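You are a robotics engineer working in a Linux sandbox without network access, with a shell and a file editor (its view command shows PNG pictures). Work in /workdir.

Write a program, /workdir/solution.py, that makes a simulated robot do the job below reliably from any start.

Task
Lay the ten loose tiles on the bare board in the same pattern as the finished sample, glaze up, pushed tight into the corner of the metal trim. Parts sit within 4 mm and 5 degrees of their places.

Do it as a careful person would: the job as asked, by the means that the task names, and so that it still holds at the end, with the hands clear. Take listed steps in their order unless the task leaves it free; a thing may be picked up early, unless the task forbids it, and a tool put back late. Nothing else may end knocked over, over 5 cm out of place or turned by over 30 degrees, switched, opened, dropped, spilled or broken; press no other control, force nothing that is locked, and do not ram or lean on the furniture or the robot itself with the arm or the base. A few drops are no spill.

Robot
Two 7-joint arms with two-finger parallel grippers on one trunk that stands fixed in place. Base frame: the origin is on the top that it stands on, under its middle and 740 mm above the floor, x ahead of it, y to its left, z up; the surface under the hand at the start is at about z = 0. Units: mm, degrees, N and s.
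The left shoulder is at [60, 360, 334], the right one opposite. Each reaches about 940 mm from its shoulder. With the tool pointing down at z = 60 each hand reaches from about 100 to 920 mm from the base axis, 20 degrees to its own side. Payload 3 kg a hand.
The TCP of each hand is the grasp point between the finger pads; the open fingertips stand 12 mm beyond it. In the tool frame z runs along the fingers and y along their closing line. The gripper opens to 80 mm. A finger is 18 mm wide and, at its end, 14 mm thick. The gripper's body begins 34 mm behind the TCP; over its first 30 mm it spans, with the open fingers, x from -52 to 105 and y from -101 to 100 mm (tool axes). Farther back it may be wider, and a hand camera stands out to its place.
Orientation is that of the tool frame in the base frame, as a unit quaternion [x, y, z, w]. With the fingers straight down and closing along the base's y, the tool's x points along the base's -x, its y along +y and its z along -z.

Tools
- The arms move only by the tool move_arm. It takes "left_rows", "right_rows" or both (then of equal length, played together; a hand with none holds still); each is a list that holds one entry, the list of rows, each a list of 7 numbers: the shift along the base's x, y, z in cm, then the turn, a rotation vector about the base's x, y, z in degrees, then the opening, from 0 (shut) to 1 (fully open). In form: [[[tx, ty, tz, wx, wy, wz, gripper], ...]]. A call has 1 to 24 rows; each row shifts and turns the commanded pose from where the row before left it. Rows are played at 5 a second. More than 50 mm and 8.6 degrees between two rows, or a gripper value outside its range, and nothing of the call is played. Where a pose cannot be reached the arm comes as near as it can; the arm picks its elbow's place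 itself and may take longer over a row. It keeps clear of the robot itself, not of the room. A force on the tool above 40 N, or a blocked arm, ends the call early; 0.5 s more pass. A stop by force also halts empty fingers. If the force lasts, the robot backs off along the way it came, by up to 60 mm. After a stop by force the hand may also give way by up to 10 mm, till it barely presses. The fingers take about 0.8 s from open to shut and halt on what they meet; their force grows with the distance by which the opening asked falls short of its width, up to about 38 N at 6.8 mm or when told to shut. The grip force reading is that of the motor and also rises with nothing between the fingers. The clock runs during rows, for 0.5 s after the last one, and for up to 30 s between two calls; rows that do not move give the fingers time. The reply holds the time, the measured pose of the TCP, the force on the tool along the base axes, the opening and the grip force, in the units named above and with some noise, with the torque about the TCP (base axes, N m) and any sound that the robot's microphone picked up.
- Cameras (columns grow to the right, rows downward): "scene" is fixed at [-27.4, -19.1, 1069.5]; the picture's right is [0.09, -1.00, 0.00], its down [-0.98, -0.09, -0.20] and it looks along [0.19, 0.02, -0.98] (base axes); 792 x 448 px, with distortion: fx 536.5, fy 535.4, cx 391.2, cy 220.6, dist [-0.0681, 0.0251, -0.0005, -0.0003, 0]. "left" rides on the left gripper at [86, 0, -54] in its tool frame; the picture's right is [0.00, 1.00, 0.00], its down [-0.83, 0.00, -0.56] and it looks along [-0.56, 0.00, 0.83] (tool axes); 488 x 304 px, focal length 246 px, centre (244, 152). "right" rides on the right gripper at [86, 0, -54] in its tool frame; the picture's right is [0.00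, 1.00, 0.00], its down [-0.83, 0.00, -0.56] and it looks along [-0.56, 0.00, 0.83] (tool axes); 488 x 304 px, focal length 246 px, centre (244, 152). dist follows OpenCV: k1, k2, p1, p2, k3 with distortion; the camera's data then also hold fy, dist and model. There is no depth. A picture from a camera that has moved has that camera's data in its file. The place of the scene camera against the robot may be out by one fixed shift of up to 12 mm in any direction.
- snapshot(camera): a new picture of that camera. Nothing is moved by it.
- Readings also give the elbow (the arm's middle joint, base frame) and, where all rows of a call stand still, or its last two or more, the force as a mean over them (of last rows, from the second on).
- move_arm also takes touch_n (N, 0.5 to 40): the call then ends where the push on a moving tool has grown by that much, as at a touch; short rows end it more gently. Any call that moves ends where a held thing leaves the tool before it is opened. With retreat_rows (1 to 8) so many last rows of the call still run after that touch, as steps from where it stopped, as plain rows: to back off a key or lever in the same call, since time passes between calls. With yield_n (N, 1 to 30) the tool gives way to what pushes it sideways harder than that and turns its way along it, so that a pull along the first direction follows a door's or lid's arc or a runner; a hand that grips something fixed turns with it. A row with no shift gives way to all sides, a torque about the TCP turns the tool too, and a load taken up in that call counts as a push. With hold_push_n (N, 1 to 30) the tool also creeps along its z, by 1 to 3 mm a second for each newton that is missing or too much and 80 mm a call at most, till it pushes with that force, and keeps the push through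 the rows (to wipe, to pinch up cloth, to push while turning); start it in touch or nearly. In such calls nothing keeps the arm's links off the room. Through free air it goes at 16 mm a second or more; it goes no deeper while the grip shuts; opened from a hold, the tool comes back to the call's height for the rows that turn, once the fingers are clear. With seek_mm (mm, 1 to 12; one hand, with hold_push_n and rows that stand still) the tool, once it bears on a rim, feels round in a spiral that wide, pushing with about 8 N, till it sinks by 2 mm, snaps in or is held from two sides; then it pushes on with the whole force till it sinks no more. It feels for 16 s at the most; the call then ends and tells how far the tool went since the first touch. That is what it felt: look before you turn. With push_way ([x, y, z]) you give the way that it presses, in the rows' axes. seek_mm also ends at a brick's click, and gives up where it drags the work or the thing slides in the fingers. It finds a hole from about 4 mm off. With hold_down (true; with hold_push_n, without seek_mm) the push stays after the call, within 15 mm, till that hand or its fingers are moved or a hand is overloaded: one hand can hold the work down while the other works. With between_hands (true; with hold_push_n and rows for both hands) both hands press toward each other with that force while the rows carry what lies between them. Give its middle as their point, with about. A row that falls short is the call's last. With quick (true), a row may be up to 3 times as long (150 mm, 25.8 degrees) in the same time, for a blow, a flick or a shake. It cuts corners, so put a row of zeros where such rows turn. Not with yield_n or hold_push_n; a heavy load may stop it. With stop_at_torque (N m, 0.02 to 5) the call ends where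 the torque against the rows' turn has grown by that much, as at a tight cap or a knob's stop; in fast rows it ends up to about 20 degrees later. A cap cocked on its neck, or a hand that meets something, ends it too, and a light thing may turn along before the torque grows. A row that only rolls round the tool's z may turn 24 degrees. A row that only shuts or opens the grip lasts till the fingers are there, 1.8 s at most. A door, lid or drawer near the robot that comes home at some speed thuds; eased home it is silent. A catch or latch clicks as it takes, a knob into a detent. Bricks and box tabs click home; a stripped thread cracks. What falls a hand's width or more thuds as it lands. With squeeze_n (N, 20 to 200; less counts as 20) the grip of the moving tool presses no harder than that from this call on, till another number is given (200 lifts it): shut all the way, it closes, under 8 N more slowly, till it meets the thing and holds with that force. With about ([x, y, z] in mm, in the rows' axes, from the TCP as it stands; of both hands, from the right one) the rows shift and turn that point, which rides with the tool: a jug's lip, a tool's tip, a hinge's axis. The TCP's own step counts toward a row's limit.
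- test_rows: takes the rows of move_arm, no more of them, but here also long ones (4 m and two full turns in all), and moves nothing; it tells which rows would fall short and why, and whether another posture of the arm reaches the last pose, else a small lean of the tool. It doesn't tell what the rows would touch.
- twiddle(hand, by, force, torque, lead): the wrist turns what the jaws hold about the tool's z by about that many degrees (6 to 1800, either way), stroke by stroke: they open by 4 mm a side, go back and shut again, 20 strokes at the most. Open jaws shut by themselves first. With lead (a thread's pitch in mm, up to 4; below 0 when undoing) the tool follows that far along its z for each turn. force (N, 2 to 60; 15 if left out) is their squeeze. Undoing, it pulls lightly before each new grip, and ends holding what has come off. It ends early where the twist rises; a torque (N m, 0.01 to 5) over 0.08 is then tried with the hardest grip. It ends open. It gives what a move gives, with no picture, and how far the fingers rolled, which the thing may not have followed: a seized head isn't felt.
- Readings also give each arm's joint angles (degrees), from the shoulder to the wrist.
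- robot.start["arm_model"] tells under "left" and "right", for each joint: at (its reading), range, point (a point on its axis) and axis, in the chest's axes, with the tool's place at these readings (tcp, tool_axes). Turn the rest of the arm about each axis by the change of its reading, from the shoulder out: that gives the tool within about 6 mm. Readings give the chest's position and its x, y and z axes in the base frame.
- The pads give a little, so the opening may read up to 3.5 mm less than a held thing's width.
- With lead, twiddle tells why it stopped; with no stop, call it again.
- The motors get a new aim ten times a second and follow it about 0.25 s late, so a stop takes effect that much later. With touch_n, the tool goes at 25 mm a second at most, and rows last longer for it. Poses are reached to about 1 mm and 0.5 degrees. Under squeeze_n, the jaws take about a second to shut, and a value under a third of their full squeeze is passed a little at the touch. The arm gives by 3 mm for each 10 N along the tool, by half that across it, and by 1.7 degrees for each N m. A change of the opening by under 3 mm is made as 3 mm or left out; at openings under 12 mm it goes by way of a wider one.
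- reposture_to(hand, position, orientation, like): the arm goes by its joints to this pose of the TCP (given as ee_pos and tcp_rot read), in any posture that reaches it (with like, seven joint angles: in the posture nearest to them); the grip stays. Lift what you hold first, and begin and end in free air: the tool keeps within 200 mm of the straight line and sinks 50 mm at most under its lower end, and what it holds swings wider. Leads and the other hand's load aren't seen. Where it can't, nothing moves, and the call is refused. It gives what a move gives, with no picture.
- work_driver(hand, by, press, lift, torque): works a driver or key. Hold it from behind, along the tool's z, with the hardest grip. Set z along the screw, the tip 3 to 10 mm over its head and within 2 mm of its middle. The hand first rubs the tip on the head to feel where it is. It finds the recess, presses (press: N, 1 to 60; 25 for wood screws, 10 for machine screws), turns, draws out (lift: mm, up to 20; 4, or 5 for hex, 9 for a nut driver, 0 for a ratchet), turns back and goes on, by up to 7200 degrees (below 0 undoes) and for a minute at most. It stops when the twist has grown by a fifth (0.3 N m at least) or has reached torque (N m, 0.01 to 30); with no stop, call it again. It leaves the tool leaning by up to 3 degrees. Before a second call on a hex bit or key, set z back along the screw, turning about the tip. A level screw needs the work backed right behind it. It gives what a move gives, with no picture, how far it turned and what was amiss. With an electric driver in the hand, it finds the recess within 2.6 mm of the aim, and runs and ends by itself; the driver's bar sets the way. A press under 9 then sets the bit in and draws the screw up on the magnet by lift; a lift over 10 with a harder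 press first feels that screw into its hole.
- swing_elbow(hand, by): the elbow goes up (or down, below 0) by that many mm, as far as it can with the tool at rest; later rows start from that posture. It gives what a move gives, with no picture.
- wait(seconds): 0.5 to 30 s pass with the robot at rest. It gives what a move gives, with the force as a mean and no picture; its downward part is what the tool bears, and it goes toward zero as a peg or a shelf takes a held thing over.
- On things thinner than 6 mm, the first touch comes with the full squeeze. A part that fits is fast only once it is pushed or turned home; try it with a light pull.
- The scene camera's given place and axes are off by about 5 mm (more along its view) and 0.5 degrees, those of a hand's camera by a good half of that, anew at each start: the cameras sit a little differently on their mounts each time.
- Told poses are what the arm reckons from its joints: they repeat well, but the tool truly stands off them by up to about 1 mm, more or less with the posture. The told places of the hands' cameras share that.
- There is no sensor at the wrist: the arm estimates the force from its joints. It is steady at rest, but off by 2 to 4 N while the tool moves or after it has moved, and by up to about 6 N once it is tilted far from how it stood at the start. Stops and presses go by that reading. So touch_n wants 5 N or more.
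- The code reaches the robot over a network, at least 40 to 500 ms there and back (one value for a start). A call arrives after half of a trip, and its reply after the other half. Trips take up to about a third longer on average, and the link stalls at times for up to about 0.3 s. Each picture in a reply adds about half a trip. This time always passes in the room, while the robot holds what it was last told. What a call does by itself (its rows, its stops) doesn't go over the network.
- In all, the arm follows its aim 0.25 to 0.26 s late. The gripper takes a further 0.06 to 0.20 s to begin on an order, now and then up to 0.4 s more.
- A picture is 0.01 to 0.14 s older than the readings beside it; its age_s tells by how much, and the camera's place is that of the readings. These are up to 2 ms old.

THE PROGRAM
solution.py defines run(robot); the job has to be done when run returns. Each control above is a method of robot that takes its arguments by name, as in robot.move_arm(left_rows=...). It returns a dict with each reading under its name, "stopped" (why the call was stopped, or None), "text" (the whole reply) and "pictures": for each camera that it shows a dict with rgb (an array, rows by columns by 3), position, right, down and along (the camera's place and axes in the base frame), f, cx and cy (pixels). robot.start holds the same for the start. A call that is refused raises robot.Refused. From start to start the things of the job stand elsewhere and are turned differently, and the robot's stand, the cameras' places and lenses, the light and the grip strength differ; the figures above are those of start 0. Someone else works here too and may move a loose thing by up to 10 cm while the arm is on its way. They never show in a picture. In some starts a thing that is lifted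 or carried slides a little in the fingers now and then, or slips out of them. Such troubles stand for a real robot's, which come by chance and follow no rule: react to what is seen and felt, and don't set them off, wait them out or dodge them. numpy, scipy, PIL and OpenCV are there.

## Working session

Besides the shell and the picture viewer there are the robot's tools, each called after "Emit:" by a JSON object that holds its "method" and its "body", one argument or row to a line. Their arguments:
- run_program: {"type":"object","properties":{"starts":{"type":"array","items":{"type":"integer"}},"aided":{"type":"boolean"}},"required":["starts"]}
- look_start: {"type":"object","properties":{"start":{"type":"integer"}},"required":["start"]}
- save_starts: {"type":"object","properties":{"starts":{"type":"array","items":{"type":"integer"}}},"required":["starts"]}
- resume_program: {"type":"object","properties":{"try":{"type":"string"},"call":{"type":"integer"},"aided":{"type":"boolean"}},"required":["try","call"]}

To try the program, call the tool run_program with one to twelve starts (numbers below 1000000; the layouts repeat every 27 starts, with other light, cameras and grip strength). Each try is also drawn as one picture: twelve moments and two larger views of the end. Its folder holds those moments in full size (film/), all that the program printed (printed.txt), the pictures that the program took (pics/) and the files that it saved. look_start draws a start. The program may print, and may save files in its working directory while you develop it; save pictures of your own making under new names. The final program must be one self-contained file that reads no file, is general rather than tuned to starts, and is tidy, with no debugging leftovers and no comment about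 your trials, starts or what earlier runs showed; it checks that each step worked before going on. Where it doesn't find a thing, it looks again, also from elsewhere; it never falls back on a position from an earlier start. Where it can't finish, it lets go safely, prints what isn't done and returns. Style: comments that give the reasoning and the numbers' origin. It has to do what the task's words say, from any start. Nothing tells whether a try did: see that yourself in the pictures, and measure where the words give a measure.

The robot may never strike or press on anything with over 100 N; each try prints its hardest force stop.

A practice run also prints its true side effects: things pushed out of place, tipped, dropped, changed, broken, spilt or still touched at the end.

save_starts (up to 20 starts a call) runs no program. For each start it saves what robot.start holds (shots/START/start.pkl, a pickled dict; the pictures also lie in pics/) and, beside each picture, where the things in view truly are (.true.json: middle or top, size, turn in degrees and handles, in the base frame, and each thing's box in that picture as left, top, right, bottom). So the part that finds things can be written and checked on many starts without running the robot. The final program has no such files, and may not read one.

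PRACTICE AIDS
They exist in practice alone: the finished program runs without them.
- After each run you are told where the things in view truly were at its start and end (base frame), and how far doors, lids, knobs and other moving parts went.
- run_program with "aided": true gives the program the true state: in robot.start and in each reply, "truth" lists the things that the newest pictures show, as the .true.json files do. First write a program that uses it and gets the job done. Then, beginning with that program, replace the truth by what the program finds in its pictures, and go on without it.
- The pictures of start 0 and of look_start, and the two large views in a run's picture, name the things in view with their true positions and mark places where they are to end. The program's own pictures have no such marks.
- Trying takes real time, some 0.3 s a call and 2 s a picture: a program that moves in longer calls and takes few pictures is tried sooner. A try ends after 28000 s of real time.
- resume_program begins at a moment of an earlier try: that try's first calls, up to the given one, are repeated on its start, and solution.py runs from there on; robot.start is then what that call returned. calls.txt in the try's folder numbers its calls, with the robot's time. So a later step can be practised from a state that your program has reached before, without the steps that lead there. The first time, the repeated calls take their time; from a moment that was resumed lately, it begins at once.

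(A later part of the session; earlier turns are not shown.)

Emit:
{"method": "run_program", "body": {
  "starts": [194,201,202,203,204,205,206,207,208,210,212,213],
  "aided": true
}}

```text
start 194: the program ran to its end; ended at 1102 s after 640 calls; force stops 0; side effects: none; picture: runs/023_start194/film.png
truly, at the start (base frame, mm): bare backer board middle [283.0, 378.0, 12.0], turned -90.0 degrees; white oblong tile middle [315.0, 561.0, 6.0], turned 105.0 degrees; white oblong tile middle [495.0, 159.0, 6.0], turned -160.0 degrees; blue square tile middle [203.0, 623.0, 6.0], turned 13.0 degrees; blue square tile middle [463.0, 49.0, 6.0], turned 113.0 degrees; green oblong tile middle [409.0, 794.0, 6.0], turned 174.0 degrees; green oblong tile middle [371.0, 667.0, 6.0], turned 172.0 degrees; yellow square tile middle [496.0, 630.0, 6.0], turned 71.0 degrees; white oblong tile middle [327.0, 168.0, 6.0], turned 32.0 degrees; tile sample middle [555.0, 383.0, 127.0], turned -96.0 degrees; red wing handle middle [370.0, -180.0, 13.0], turned -82.0 degrees
truly, at the end (base frame, mm): bare backer board middle [283.0, 375.0, 12.0], turned -90.0 degrees; yellow square tile middle [209.0, 347.0, 19.0], turned 90.0 degrees; white oblong tile middle [234.0, 296.0, 19.0], turned 1.0 degrees; white oblong tile middle [286.0, 452.0, 19.0], turned -1.0 degrees; blue square tile middle [362.0, 297.0, 19.0], turned -90.0 degrees; blue square tile middle [362.0, 348.0, 19.0], turned -90.0 degrees; green oblong tile middle [209.0, 424.0, 19.0], turned 90.0 degrees; green oblong tile middle [311.0, 323.0, 19.0], turned 90.0 degrees; green oblong tile middle [260.0, 375.0, 19.0], turned 90.0 degrees; yellow square tile middle [363.0, 450.0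, 19.0], turned -1.0 degrees; white oblong tile middle [337.0, 400.0, 19.0], turned 179.0 degrees
All tiles lie tight in the sample's pattern.

start 201: the program ran to its end; ended at 764 s after 429 calls; force stops 0; side effects: none; picture: runs/023_start201/film.png
truly, at the start (base frame, mm): bare backer board middle [291.0, -106.0, 12.0], turned -94.0 degrees; yellow square tile middle [487.0, -374.0, 6.0], turned -40.0 degrees; white oblong tile middle [352.0, 67.0, 6.0], turned -12.0 degrees; white oblong tile middle [304.0, -408.0, 6.0], turned -12.0 degrees; blue square tile middle [466.0, 154.0, 6.0], turned -150.0 degrees; blue square tile middle [169.0, -520.0, 6.0], turned 161.0 degrees; green oblong tile middle [189.0, 269.0, 6.0], turned -179.0 degrees; green oblong tile middle [346.0, -284.0, 6.0], turned -8.0 degrees; green oblong tile middle [182.0, 101.0, 6.0], turned 167.0 degrees; yellow square tile middle [293.0, 246.0, 6.0], turned 81.0 degrees; white oblong tile middle [100.0, -181.0, 6.0], turned 86.0 degrees; tile sample middle [593.0, -117.0, 127.0], turned -104.0 degrees
truly, at the end (base frame, mm): bare backer board middle [291.0, -106.0, 12.0], turned -94.0 degrees; yellow square tile middle [216.0, -124.0, 19.0], turned 86.0 degrees; white oblong tile middle [299.0, -27.0, 19.0], turned -4.0 degrees; white oblong tile middle [238.0, -177.0, 19.0], turned -4.0 degrees; blue square tile middle [369.0, -134.0, 19.0], turned -4.0 degrees; blue square tile middle [366.0, -185.0, 19.0], turned -94.0 degrees; green oblong tile middle [220.0, -48.0, 19.0], turned -94.0 degrees; green oblong tile middle [317.0, -157.0, 19.0], turned 86.0 degrees; green oblong tile middle [268.0, -102.0, 19.0], turned 86.0 degrees; yellow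 square tile middle [375.0, -31.0, 19.0], turned 176.0 degrees; white oblong tile middle [347.0, -81.0, 19.0], turned -4.0 degrees
All tiles lie tight in the sample's pattern.

start 202: the program ran to its end; ended at 1260 s after 712 calls; force stops 0; side effects: none; picture: runs/023_start202/film.png
truly, at the start (base frame, mm): bare backer board middle [247.0, 372.0, 12.0], turned -93.0 degrees; yellow square tile middle [432.0, 292.0, 6.0], turned -95.0 degrees; white oblong tile middle [86.0, 784.0, 6.0], turned 167.0 degrees; white oblong tile middle [176.0, -25.0, 6.0], turned 63.0 degrees; blue square tile middle [431.0, 481.0, 6.0], turned 138.0 degrees; blue square tile middle [536.0, 258.0, 6.0], turned 105.0 degrees; green oblong tile middle [246.0, 802.0, 6.0], turned 79.0 degrees; green oblong tile middle [287.0, 186.0, 6.0], turned -179.0 degrees; green oblong tile middle [317.0, 591.0, 6.0], turned 17.0 degrees; yellow square tile middle [191.0, 543.0, 6.0], turned -119.0 degrees; white oblong tile middle [588.0, 139.0, 6.0], turned 109.0 degrees
truly, at the end (base frame, mm): bare backer board middle [252.0, 367.0, 12.0], turned -94.0 degrees; yellow square tile middle [337.0, 438.0, 19.0], turned 86.0 degrees; white oblong tile middle [307.0, 389.0, 19.0], turned -4.0 degrees; white oblong tile middle [197.0, 294.0, 19.0], turned -4.0 degrees; blue square tile middle [329.0, 336.0, 19.0], turned -4.0 degrees; blue square tile middle [325.0, 285.0, 19.0], turned 86.0 degrees; green oblong tile middle [229.0, 369.0, 19.0], turned -94.0 degrees; green oblong tile middle [276.0, 313.0, 19.0], turned -94.0 degrees; green oblong tile middle [181.0, 423.0, 19.0], turned -94.0 degrees; yellow square tile middle [176.0, 347.0, 19.0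], turned 86.0 degrees; white oblong tile middle [260.0, 444.0, 19.0], turned 176.0 degrees
All tiles lie tight in the sample's pattern.

start 203: the program ran to its end; ended at 722 s after 425 calls; force stops 0; side effects: none; picture: runs/023_start203/film.png
truly, at the start (base frame, mm): bare backer board middle [306.0, 151.0, 12.0], turned -179.0 degrees; yellow square tile middle [486.0, -32.0, 6.0], turned -64.0 degrees; white oblong tile middle [276.0, 373.0, 6.0], turned 3.0 degrees; white oblong tile middle [408.0, -262.0, 6.0], turned -90.0 degrees; blue square tile middle [383.0, 327.0, 6.0], turned -166.0 degrees; blue square tile middle [116.0, -14.0, 6.0], turned -9.0 degrees; green oblong tile middle [397.0, 564.0, 6.0], turned 129.0 degrees; green oblong tile middle [350.0, -85.0, 6.0], turned -35.0 degrees; green oblong tile middle [214.0, 547.0, 6.0], turned 62.0 degrees; yellow square tile middle [457.0, 456.0, 6.0], turned 65.0 degrees; white oblong tile middle [205.0, -244.0, 6.0], turned -179.0 degrees; tile sample middle [559.0, 250.0, 127.0], turned -97.0 degrees
truly, at the end (base frame, mm): bare backer board middle [306.0, 150.0, 12.0], turned -179.0 degrees; yellow square tile middle [387.0, 72.0, 19.0], turned -179.0 degrees; white oblong tile middle [231.0, 198.0, 19.0], turned 90.0 degrees; white oblong tile middle [386.0, 149.0, 19.0], turned -89.0 degrees; blue square tile middle [285.0, 71.0, 19.0], turned -89.0 degrees; blue square tile middle [233.0, 70.0, 19.0], turned 1.0 degrees; green oblong tile middle [309.0, 173.0, 19.0], turned -179.0 degrees; green oblong tile middle [258.0, 122.0, 19.0], turned 1.0 degrees; green oblong tile middle [359.0, 225.0, 19.0], turned 1.0 degrees; yellow square tile middle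 [282.0, 224.0, 19.0], turned 1.0 degrees; white oblong tile middle [335.0, 97.0, 19.0], turned -89.0 degrees
All tiles lie tight in the sample's pattern.

start 204: the program ran to its end; ended at 1000 s after 510 calls; force stops 0; side effects: none; picture: runs/023_start204/film.png
truly, at the start (base frame, mm): bare backer board middle [245.0, -131.0, 12.0], turned -86.0 degrees; yellow square tile middle [522.0, -237.0, 6.0], turned 150.0 degrees; white oblong tile middle [327.0, 76.0, 6.0], turned 126.0 degrees; white oblong tile middle [354.0, -403.0, 6.0], turned 95.0 degrees; blue square tile middle [185.0, 74.0, 6.0], turned 85.0 degrees; blue square tile middle [501.0, -379.0, 6.0], turned 146.0 degrees; green oblong tile middle [271.0, 302.0, 6.0], turned -88.0 degrees; green oblong tile middle [241.0, -302.0, 6.0], turned 9.0 degrees; green oblong tile middle [125.0, 178.0, 6.0], turned 3.0 degrees; yellow square tile middle [371.0, 256.0, 6.0], turned -155.0 degrees; white oblong tile middle [199.0, -560.0, 6.0], turned 44.0 degrees; tile sample middle [581.0, -42.0, 127.0], turned -86.0 degrees
truly, at the end (base frame, mm): bare backer board middle [246.0, -131.0, 12.0], turned -86.0 degrees; yellow square tile middle [319.0, -45.0, 19.0], turned -176.0 degrees; white oblong tile middle [242.0, -51.0, 19.0], turned 4.0 degrees; white oblong tile middle [297.0, -98.0, 19.0], turned 4.0 degrees; blue square tile middle [327.0, -147.0, 19.0], turned 4.0 degrees; blue square tile middle [331.0, -198.0, 19.0], turned -176.0 degrees; green oblong tile middle [222.0, -130.0, 19.0], turned 94.0 degrees; green oblong tile middle [278.0, -177.0, 19.0], turned 94.0 degrees; green oblong tile middle [167.0, -83.0, 19.0], turned 94.0 degrees;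 yellow square tile middle [173.0, -159.0, 19.0], turned 4.0 degrees; white oblong tile middle [203.0, -209.0, 19.0], turned 4.0 degrees
All tiles lie tight in the sample's pattern.

start 205: the program ran to its end; ended at 935 s after 491 calls; force stops 1, the hardest at 40 N; side effects: none; picture: runs/023_start205/film.png
truly, at the start (base frame, mm): bare backer board middle [297.0, 474.0, 12.0], turned -94.0 degrees; yellow square tile middle [515.0, 228.0, 6.0], turned -67.0 degrees; white oblong tile middle [365.0, 796.0, 6.0], turned 79.0 degrees; white oblong tile middle [271.0, 200.0, 6.0], turned -1.0 degrees; blue square tile middle [347.0, 669.0, 6.0], turned -145.0 degrees; green oblong tile middle [484.0, 759.0, 6.0], turned 123.0 degrees; green oblong tile middle [371.0, 278.0, 6.0], turned 6.0 degrees; green oblong tile middle [193.0, 792.0, 6.0], turned -21.0 degrees; yellow square tile middle [109.0, 566.0, 6.0], turned -40.0 degrees; white oblong tile middle [428.0, 64.0, 6.0], turned 122.0 degrees; red wing handle middle [370.0, -80.0, 13.0], turned -82.0 degrees; blue wing handle middle [420.0, -190.0, 13.0], turned -82.0 degrees; valve actuator middle [340.0, -170.0, 28.0], turned -90.0 degrees; valve actuator middle [270.0, -105.0, 28.0], turned -90.0 degrees
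truly, at the end (base frame, mm): bare backer board middle [297.0, 476.0, 12.0], turned -94.0 degrees; yellow square tile middle [383.0, 549.0, 19.0], turned -94.0 degrees; white oblong tile middle [306.0, 555.0, 19.0], turned -4.0 degrees; white oblong tile middle [243.0, 406.0, 19.0], turned -4.0 degrees; blue square tile middle [375.0, 448.0, 19.0], turned -4.0 degrees; blue square tile middle [371.0, 397.0, 19.0], turned -94.0 degrees; green oblong tile middle [275.0, 481.0, 19.0], turned 86.0 degrees; green oblong tile middle [322.0, 426.0, 19.0], turned 86.0 degrees; green oblong tile middle [227.0, 535.0, 19.0], turned -94.0 degrees; yellow square tile middle [222.0, 459.0, 19.0], turned -4.0 degrees; white oblong tile middle [353.0, 500.0, 19.0], turned 176.0 degrees
All tiles lie tight in the sample's pattern.

start 206: the program ran to its end; ended at 950 s after 535 calls; force stops 1, the hardest at 40 N; side effects: none; picture: runs/023_start206/film.png
truly, at the start (base frame, mm): bare backer board middle [275.0, 455.0, 12.0], turned -85.0 degrees; yellow square tile middle [335.0, 287.0, 6.0], turned 3.0 degrees; white oblong tile middle [189.0, 652.0, 6.0], turned -59.0 degrees; white oblong tile middle [581.0, 323.0, 6.0], turned 21.0 degrees; blue square tile middle [479.0, 881.0, 6.0], turned 27.0 degrees; blue square tile middle [489.0, 188.0, 6.0], turned 170.0 degrees; green oblong tile middle [444.0, 679.0, 6.0], turned 90.0 degrees; green oblong tile middle [173.0, 810.0, 6.0], turned 51.0 degrees; yellow square tile middle [299.0, 862.0, 6.0], turned 68.0 degrees; red wing handle middle [370.0, -80.0, 13.0], turned -82.0 degrees; blue wing handle middle [420.0, -190.0, 13.0], turned -82.0 degrees; valve actuator middle [340.0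, -170.0, 28.0], turned -90.0 degrees
truly, at the end (base frame, mm): bare backer board middle [273.0, 459.0, 12.0], turned -86.0 degrees; yellow square tile middle [201.0, 431.0, 19.0], turned 94.0 degrees; white oblong tile middle [270.0, 539.0, 19.0], turned -176.0 degrees; white oblong tile middle [231.0, 382.0, 19.0], turned 4.0 degrees; blue square tile middle [358.0, 392.0, 19.0], turned 4.0 degrees; blue square tile middle [354.0, 443.0, 19.0], turned 4.0 degrees; green oblong tile middle [250.0, 460.0, 19.0], turned 94.0 degrees; green oblong tile middle [195.0, 507.0, 19.0], turned 94.0 degrees; green oblong tile middle [305.0, 413.0, 19.0], turned 94.0 degrees; yellow square tile middle [347.0, 545.0, 19.0], turned 4.0 degrees; white oblong tile middle [325.0, 492.0, 19.0], turned -176.0 degrees
All tiles lie tight in the sample's pattern.

start 207: the program ran to its end; ended at 734 s after 454 calls; force stops 0; side effects: none; picture: runs/023_start207/film.png
truly, at the start (base frame, mm): bare backer board middle [270.0, -154.0, 12.0], turned -95.0 degrees; yellow square tile middle [355.0, -330.0, 6.0], turned -1.0 degrees; white oblong tile middle [448.0, 149.0, 6.0], turned -65.0 degrees; white oblong tile middle [240.0, -347.0, 6.0], turned 30.0 degrees; blue square tile middle [306.0, 80.0, 6.0], turned -148.0 degrees; blue square tile middle [533.0, -291.0, 6.0], turned -83.0 degrees; green oblong tile middle [287.0, 332.0, 6.0], turned 8.0 degrees; green oblong tile middle [257.0, -476.0, 6.0], turned -23.0 degrees; green oblong tile middle [172.0, 21.0, 6.0], turned 7.0 degrees; yellow square tile middle [61.0, 93.0, 6.0], turned -103.0 degrees; white oblong tile middle [468.0, -413.0, 6.0], turned 79.0 degrees; tile sample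 middle [581.0, -89.0, 127.0], turned -109.0 degrees
truly, at the end (base frame, mm): bare backer board middle [270.0, -154.0, 12.0], turned -95.0 degrees; yellow square tile middle [357.0, -82.0, 19.0], turned -95.0 degrees; white oblong tile middle [280.0, -75.0, 19.0], turned 175.0 degrees; white oblong tile middle [216.0, -225.0, 19.0], turned -5.0 degrees; blue square tile middle [348.0, -184.0, 19.0], turned 85.0 degrees; blue square tile middle [343.0, -235.0, 19.0], turned -5.0 degrees; green oblong tile middle [248.0, -150.0, 19.0], turned 85.0 degrees; green oblong tile middle [201.0, -94.0, 19.0], turned 85.0 degrees; green oblong tile middle [295.0, -205.0, 19.0], turned 85.0 degrees; yellow square tile middle [194.0, -171.0, 19.0], turned -95.0 degrees; white oblong tile middle [327.0, -130.0, 19.0], turned -5.0 degrees
All tiles lie tight in the sample's pattern.

start 208: the program ran to its end; ended at 924 s after 518 calls; force stops 0; side effects: none; picture: runs/023_start208/film.png
truly, at the start (base frame, mm): bare backer board middle [191.0, -13.0, 12.0], turned -175.0 degrees; yellow square tile middle [299.0, -237.0, 6.0], turned 107.0 degrees; white oblong tile middle [254.0, 169.0, 6.0], turned 4.0 degrees; white oblong tile middle [395.0, -224.0, 6.0], turned -81.0 degrees; blue square tile middle [375.0, 119.0, 6.0], turned -72.0 degrees; blue square tile middle [402.0, 19.0, 6.0], turned 110.0 degrees; green oblong tile middle [389.0, 281.0, 6.0], turned 36.0 degrees; green oblong tile middle [170.0, -233.0, 6.0], turned 22.0 degrees; green oblong tile middle [216.0, 287.0, 6.0], turned -15.0 degrees; yellow square tile middle [452.0, 396.0, 6.0], turned -63.0 degrees; white oblong tile middle [247.0, -422.0, 6.0],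 turned -1.0 degrees; tile sample middle [597.0, -19.0, 127.0], turned -85.0 degrees
truly, at the end (base frame, mm): bare backer board middle [193.0, -12.0, 12.0], turned -175.0 degrees; yellow square tile middle [279.0, -85.0, 19.0], turned -85.0 degrees; white oblong tile middle [226.0, -63.0, 19.0], turned 95.0 degrees; white oblong tile middle [273.0, -8.0, 19.0], turned -85.0 degrees; blue square tile middle [126.0, -97.0, 19.0], turned -175.0 degrees; blue square tile middle [177.0, -93.0, 19.0], turned -85.0 degrees; green oblong tile middle [194.0, 11.0, 19.0], turned -175.0 degrees; green oblong tile middle [147.0, -44.0, 19.0], turned 5.0 degrees; green oblong tile middle [241.0, 66.0, 19.0], turned 5.0 degrees; yellow square tile middle [164.0, 60.0, 19.0], turned -175.0 degrees; white oblong tile middle [115.0, 30.0, 19.0], turned 95.0 degrees
All tiles lie tight in the sample's pattern.

start 210: the program ran to its end; ended at 1572 s after 707 calls; force stops 0; side effects: none; picture: runs/023_start210/film.png
truly, at the start (base frame, mm): bare backer board middle [283.0, 478.0, 12.0], turned -90.0 degrees; yellow square tile middle [362.0, 280.0, 6.0], turned 20.0 degrees; white oblong tile middle [550.0, 703.0, 6.0], turned 96.0 degrees; white oblong tile middle [133.0, 178.0, 6.0], turned 24.0 degrees; blue square tile middle [320.0, 657.0, 6.0], turned -128.0 degrees; blue square tile middle [167.0, 26.0, 6.0], turned 178.0 degrees; green oblong tile middle [419.0, 793.0, 6.0], turned 52.0 degrees; green oblong tile middle [249.0, 282.0, 6.0], turned -18.0 degrees; green oblong tile middle [210.0, 772.0, 6.0], turned -16.0 degrees; yellow square tile middle [154.0, 662.0, 6.0], turned -48.0 degrees; white oblong tile middle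 [446.0, 168.0, 6.0], turned -48.0 degrees; red wing handle middle [370.0, -80.0, 13.0], turned -82.0 degrees; blue wing handle middle [420.0, -190.0, 13.0], turned -82.0 degrees; valve actuator middle [340.0, -170.0, 28.0], turned -90.0 degrees; valve actuator middle [270.0, -105.0, 28.0], turned -90.0 degrees; valve actuator middle [250.0, -190.0, 28.0], turned -90.0 degrees
truly, at the end (base frame, mm): bare backer board middle [290.0, 481.0, 12.0], turned -90.0 degrees; yellow square tile middle [217.0, 458.0, 19.0], turned 0.0 degrees; white oblong tile middle [344.0, 510.0, 19.0], turned -180.0 degrees; white oblong tile middle [243.0, 407.0, 19.0], turned -180.0 degrees; blue square tile middle [370.0, 459.0, 19.0], turned -180.0 degrees; blue square tile middle [371.0, 408.0, 19.0], turned 0.0 degrees; green oblong tile middle [319.0, 433.0, 19.0], turned 91.0 degrees; green oblong tile middle [216.0, 534.0, 19.0], turned 90.0 degrees; green oblong tile middle [268.0, 484.0, 19.0], turned 90.0 degrees; yellow square tile middle [369.0, 561.0, 19.0], turned -90.0 degrees; white oblong tile middle [293.0, 561.0, 19.0], turned 0.0 degrees
All tiles lie tight in the sample's pattern.

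start 212: the program ran to its end; ended at 1400 s after 721 calls; force stops 0; side effects: none; picture: runs/023_start212/film.png
truly, at the start (base frame, mm): bare backer board middle [283.0, 378.0, 12.0], turned -90.0 degrees; yellow square tile middle [429.0, 203.0, 6.0], turned 42.0 degrees; white oblong tile middle [405.0, 846.0, 6.0], turned -141.0 degrees; white oblong tile middle [389.0, 53.0, 6.0], turned 21.0 degrees; blue square tile middle [350.0, 593.0, 6.0], turned -162.0 degrees; blue square tile middle [222.0, -58.0, 6.0], turned 146.0 degrees; green oblong tile middle [114.0, 714.0, 6.0], turned -11.0 degrees; green oblong tile middle [225.0, 190.0, 6.0], turned 18.0 degrees; green oblong tile middle [176.0, 589.0, 6.0], turned 79.0 degrees; yellow square tile middle [447.0, 615.0, 6.0], turned -158.0 degrees; white oblong tile middle [229.0, 74.0, 6.0], turned 159.0 degrees; tile sample middle [609.0, 415.0, 127.0], turned -99.0 degrees; red wing handle middle [370.0, -180.0, 13.0], turned -82.0 degrees
truly, at the end (base frame, mm): bare backer board middle [284.0, 376.0, 12.0], turned -90.0 degrees; yellow square tile middle [364.0, 452.0, 19.0], turned 179.0 degrees; white oblong tile middle [235.0, 300.0, 19.0], turned 0.0 degrees; white oblong tile middle [338.0, 401.0, 19.0], turned 179.0 degrees; blue square tile middle [363.0, 298.0, 19.0], turned 0.0 degrees; blue square tile middle [364.0, 349.0, 19.0], turned 180.0 degrees; green oblong tile middle [210.0, 428.0, 19.0], turned 90.0 degrees; green oblong tile middle [312.0, 324.0, 19.0], turned 90.0 degrees; green oblong tile middle [261.0, 376.0, 19.0], turned -90.0 degrees; yellow square tile middle [210.0, 351.0, 19.0], turned 90.0 degrees; white oblong tile middle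 [287.0, 453.0, 19.0], turned 179.0 degrees
All tiles lie tight in the sample's pattern.

start 213: the program ran to its end; ended at 792 s after 496 calls; force stops 0; side effects: none; picture: runs/023_start213/film.png
truly, at the start (base frame, mm): bare backer board middle [206.0, -112.0, 12.0], turned 178.0 degrees; yellow square tile middle [429.0, -118.0, 6.0], turned 112.0 degrees; white oblong tile middle [271.0, 91.0, 6.0], turned -166.0 degrees; white oblong tile middle [242.0, -297.0, 6.0], turned 3.0 degrees; blue square tile middle [370.0, 209.0, 6.0], turned 71.0 degrees; blue square tile middle [528.0, -273.0, 6.0], turned -144.0 degrees; green oblong tile middle [286.0, 352.0, 6.0], turned 87.0 degrees; green oblong tile middle [379.0, -243.0, 6.0], turned -94.0 degrees; green oblong tile middle [56.0, 148.0, 6.0], turned -135.0 degrees; yellow square tile middle [432.0, 36.0, 6.0], turned -90.0 degrees; white oblong tile middle [359.0, -438.0, 6.0], turned -48.0 degrees; tile sample middle [616.0, -76.0, 127.0], turned -84.0 degrees
truly, at the end (base frame, mm): bare backer board middle [210.0, -113.0, 12.0], turned 177.0 degrees; yellow square tile middle [286.0, -196.0, 19.0], turned -3.0 degrees; white oblong tile middle [289.0, -119.0, 19.0], turned -93.0 degrees; white oblong tile middle [236.0, -168.0, 19.0], turned 87.0 degrees; blue square tile middle [184.0, -191.0, 19.0], turned 88.0 degrees; blue square tile middle [133.0, -189.0, 19.0], turned -2.0 degrees; green oblong tile middle [214.0, -90.0, 19.0], turned 177.0 degrees; green oblong tile middle [161.0, -139.0, 19.0], turned 177.0 degrees; green oblong tile middle [267.0, -41.0, 19.0], turned 178.0 degrees; yellow square tile middle [190.0, -38.0, 19.0], turned 88.0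 degrees; white oblong tile middle [138.0, -61.0, 19.0], turned 87.0 degrees
All tiles lie tight in the sample's pattern.
```

```bash
cd /workdir && wc -l src/*.py && cat dev/lg.sh && sh dev/lg.sh 023 | head -120
```

```text
   100 src/00_head.py
   242 src/10_things.py
   188 src/20_arm.py
   253 src/30_plan.py
   215 src/40_see.py
   255 src/45_find.py
   136 src/50_move.py
   124 src/55_ways.py
   182 src/58_look.py
   258 src/60_choose.py
   293 src/70_job.py
  2246 total
#!/bin/sh
# summary of logs of a run: lg.sh RUN [width] [start]
for d in /workdir/runs/$1_start${3}*; do echo "== ${d##*start}"; grep -E "PRINT|working_spot|drag|aside|refused|\||real " $d/log.txt | grep -vE "PRINT All|again: stopped|working_spot \[ ?-?0\. +-?0\.\]|aside None|slipped out" | sed -E 's/ [0-9]+s\]/]/; s/PRINT Looking again://; s/the force on the tool //; s/\(the readings.*//; s/; the commanded.*//; s/stops so far: [0-9]+, the hardest at [0-9]+ N//; s/changed by as much as was asked/touch/; s/ (oblong|square) tile//; s/  +/ /g' | cut -c1-${2:-120}; done
== 194
[59] working_spot [ -0. 200.] (140s)
[59] aside green r[ 136.9 51.8 12.9 -131.5 0. ]c0.9 -> r[340. -60. 12.9 0. 0. ]c0.0 grip -0 cost 1.5 
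[76] aside white r[327.1 167.5 12.9 32.4 0. ]c0.0 -> r[580. 60. 12.9 0. 0. ]c0.0 grip -0 cost 1.8 
[294] the blue isn't where it should be. q [0.5]
[387] move_arm | stopped in row 11 (left hand): touch
[389] move_arm | stopped in row 3 (left hand): touch
[526] move_arm | stopped in row 5 (left hand): touch
[528] move_arm | stopped in row 5 (left hand): touch
[640] real 1503 cpu 217
== 201
[429] real 739 cpu 55
== 202
[58] working_spot [-50. 200.] (367s)
[58] aside green r[286.5 185.5 12.9 1.6 0. ]c0.0 -> r[340. -60. 12.9 0. 0. ]c0.0 grip -0 cost 1.7 
[75] aside yellow r[432.1 291.8 12.9 -5.1 0. ]c0.4 -> r[520. 60. 12.9 0. 0. ]c0.0 grip -0 cost 1.7 
[88] aside blue l[421.3 490.4 14.8 -42.5 15. ]c0.7 -> l[533.3 -60. 14.8 180. 15. ]c0.1 grip -13 cost 3.7 
[96] the blue isn't where it should be. q [0.14]
[105] aside blue l[422.3 431.9 12.9 -34.9 0. ]c0.4 -> l[448. -60. 12.9 0. 0. ]c0.0 grip -12 cost 3.2 
[115] move_arm | stopped in row 12 (left hand): touch
[147] refused left [ 31.9 -16.2 9. -163. -31.3 109.5 -26.1] [ 78.2 25.5 -61.3 -151.2 -141.1 203.9 74.8]
[207] move_arm | stopped in row 11 (right hand): touch
[209] move_arm | stopped in row 4 (right hand): touch
[311] move_arm | stopped in row 8 (right hand): touch
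[313] move_arm | stopped in row 7 (right hand): touch
[444] move_arm | stopped in row 2 (left hand): the held thing left the tool
[712] real 2161 cpu 453
== 203
[425] real 753 cpu 66
== 204
[136] the white isn't where it should be. q [0.19]
[443] no clear way for the right arm. q [1.0]
[510] real 968 cpu 85
== 205
[52] working_spot [ 0. -120.] (352s)
[52] aside blue l[347.5 669.4 12.9 34.8 0. ]c0.0 -> l[400. 180. 12.9 0. 0. ]c0.1 grip -0 cost 3.6 
[92] move_arm | stopped in row 14 (left hand): touch
[92] the left hand fell short. q [1.0]
[241] the blue isn't where it should be. q [0.53]
[249] drag blue [384.3 563.7 14.6 173. 4.8] ('l[454.8 555.2 85.5 -7. 0. ]c0.1', array([453.8, 555.2, 0. , 173. , 0. ])) 
[252] move_arm | stopped in row 17 (left hand): touch
[254] move_arm | stopped in row 10 (left hand): passed its limit at 40 N 
[491] real 1955 cpu 475
== 206
[55] working_spot [ 0. -160.] (464s)
[55] aside white l[188.2 652.8 14.8 121.5 15. ]c0.3 -> l[400. 178.7 14.8 -90. 15. ]c0.2 grip 1 cost 3.8 
[98] move_arm | stopped in row 12 (left hand): passed its limit at 40 N 
[98] the left hand fell short. q [1.0]
[423] drag white [582.6 322.3 0. 21.6 0. ] ('l[554.8 258. 71. 66.6 0. ]c0.4', array([554.8, 258. , 0. , 21.6, 0. ])) 
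[428] move_arm | stopped in row 16 (left hand): touch
[535] real 2157 cpu 595
== 207
[454] real 737 cpu 58
== 208
[57] working_spot [ -0. -120.] (73s)
[57] aside blue l[375.7 118.7 12.9 17.8 0. ]c0.0 -> l[520. 240. 12.9 0. 0. ]c0.0 grip -0 cost 1.7 
[70] aside blue r[402.6 19.5 12.9 20.1 0. ]c0.0 -> r[ 520. -240. 12.9 90. 0. ]c0.0 grip -0 cost 6.0 (3s)
[160] the white isn't where it should be. q [0.0]
[518] real 1153 cpu 142
== 210
[54] working_spot [-50. -24.] (447s)
[54] aside blue l[320.8 657.5 12.9 51.9 0. ]c0.0 -> l[520. 240. 12.9 0. 0. ]c0.0 grip -0 cost 3.6 
[67] move_arm | stopped in row 10 (left hand): touch
[69] move_arm | stopped in row 6 (left hand): touch
[134] move_arm | stopped in row 2 (left hand): the held thing left the tool
[186] the white isn't where it should be. q [0.0]
[205] move_arm | stopped in row 7 (left hand): touch
[207] move_arm | stopped in row 5 (left hand): touch
[480] no clear way to carry the white. q [0.92]
[504] no clear way to carry the white. q [0.88]
[529] no clear way to carry the white. q [0.88]
[551] refused left [ 74.8 51.7 80.5 -149.6 -52.9 115.8 56. ] [ 128.3 70.6 68.2 -167.4 -64.4 108.7 75.2]
[553] no clear way to carry the white. q [0.88]
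[576] no clear way to carry the white. q [0.92]
[602] no clear way to carry the white. q [0.94]
[618] aside white r[167.8 193.3 15.9 24.3 40. ]c1.3 -> r[340. 97.8 15.9 90. 40. ]c0.1 grip 38 cost 1.7 
[707] real 2559 cpu 682
== 212
[57] working_spot [ -0. 200.] (344s)
[57] aside green r[224.8 190.2 12.9 17.5 0. ]c0.0 -> r[340. -60. 12.9 0. 0. ]c0.0 grip -0 cost 1.8 
[69] move_arm | stopped in row 2 (right hand): the held thing left the tool
[81] aside white r[228.6 74.2 12.9 158.9 0. ]c0.0 -> r[340. -60. 12.9 0. 0. ]c0.0 grip -0 cost 1.2 
[94] aside yellow r[428.9 202.7 12.9 42.4 0. ]c0.0 -> r[520. 180. 12.9 0. 0. ]c0.0 grip -0 cost 0.6 
[107] aside white r[389.7 52.6 12.9 20.9 0. ]c0.0 -> r[520. 60. 12.9 0. 0. ]c0.0 grip -0 cost 0.9 
[120] aside green r[ 225.4 190.8 12.9 -161.7 0. ]c0.0 -> r[460. -60. 12.9 90. 0. ]c0.0 grip -0 cost 2.3 
[123] the green isn't where it should be. q [0.0]
[133] aside green r[188.8 142.9 12.9 18.9 0. ]c0.0 -> r[460. -60. 12.9 90. 0. ]c0.0 grip -0 cost 2.3 
[252] move_arm | stopped in row 11 (right hand): touch
[254] move_arm | stopped in row 5 (right hand): touch
[432] reposture_to | stopped (left hand): the held thing left the tool
[721] real 2214 cpu 443
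== 213
[37] the sample's pattern couldn't be read. q []
[90] working_spot [ 0. -50.] (71s)
[90] aside green l[ 379.7 -243.7 12.9 -94.1 0. ]c0.0 -> l[460. 120. 12.9 0. 0. ]c0.0 grip -0 cost 2.5 
[496] real 1035 cpu 128
```

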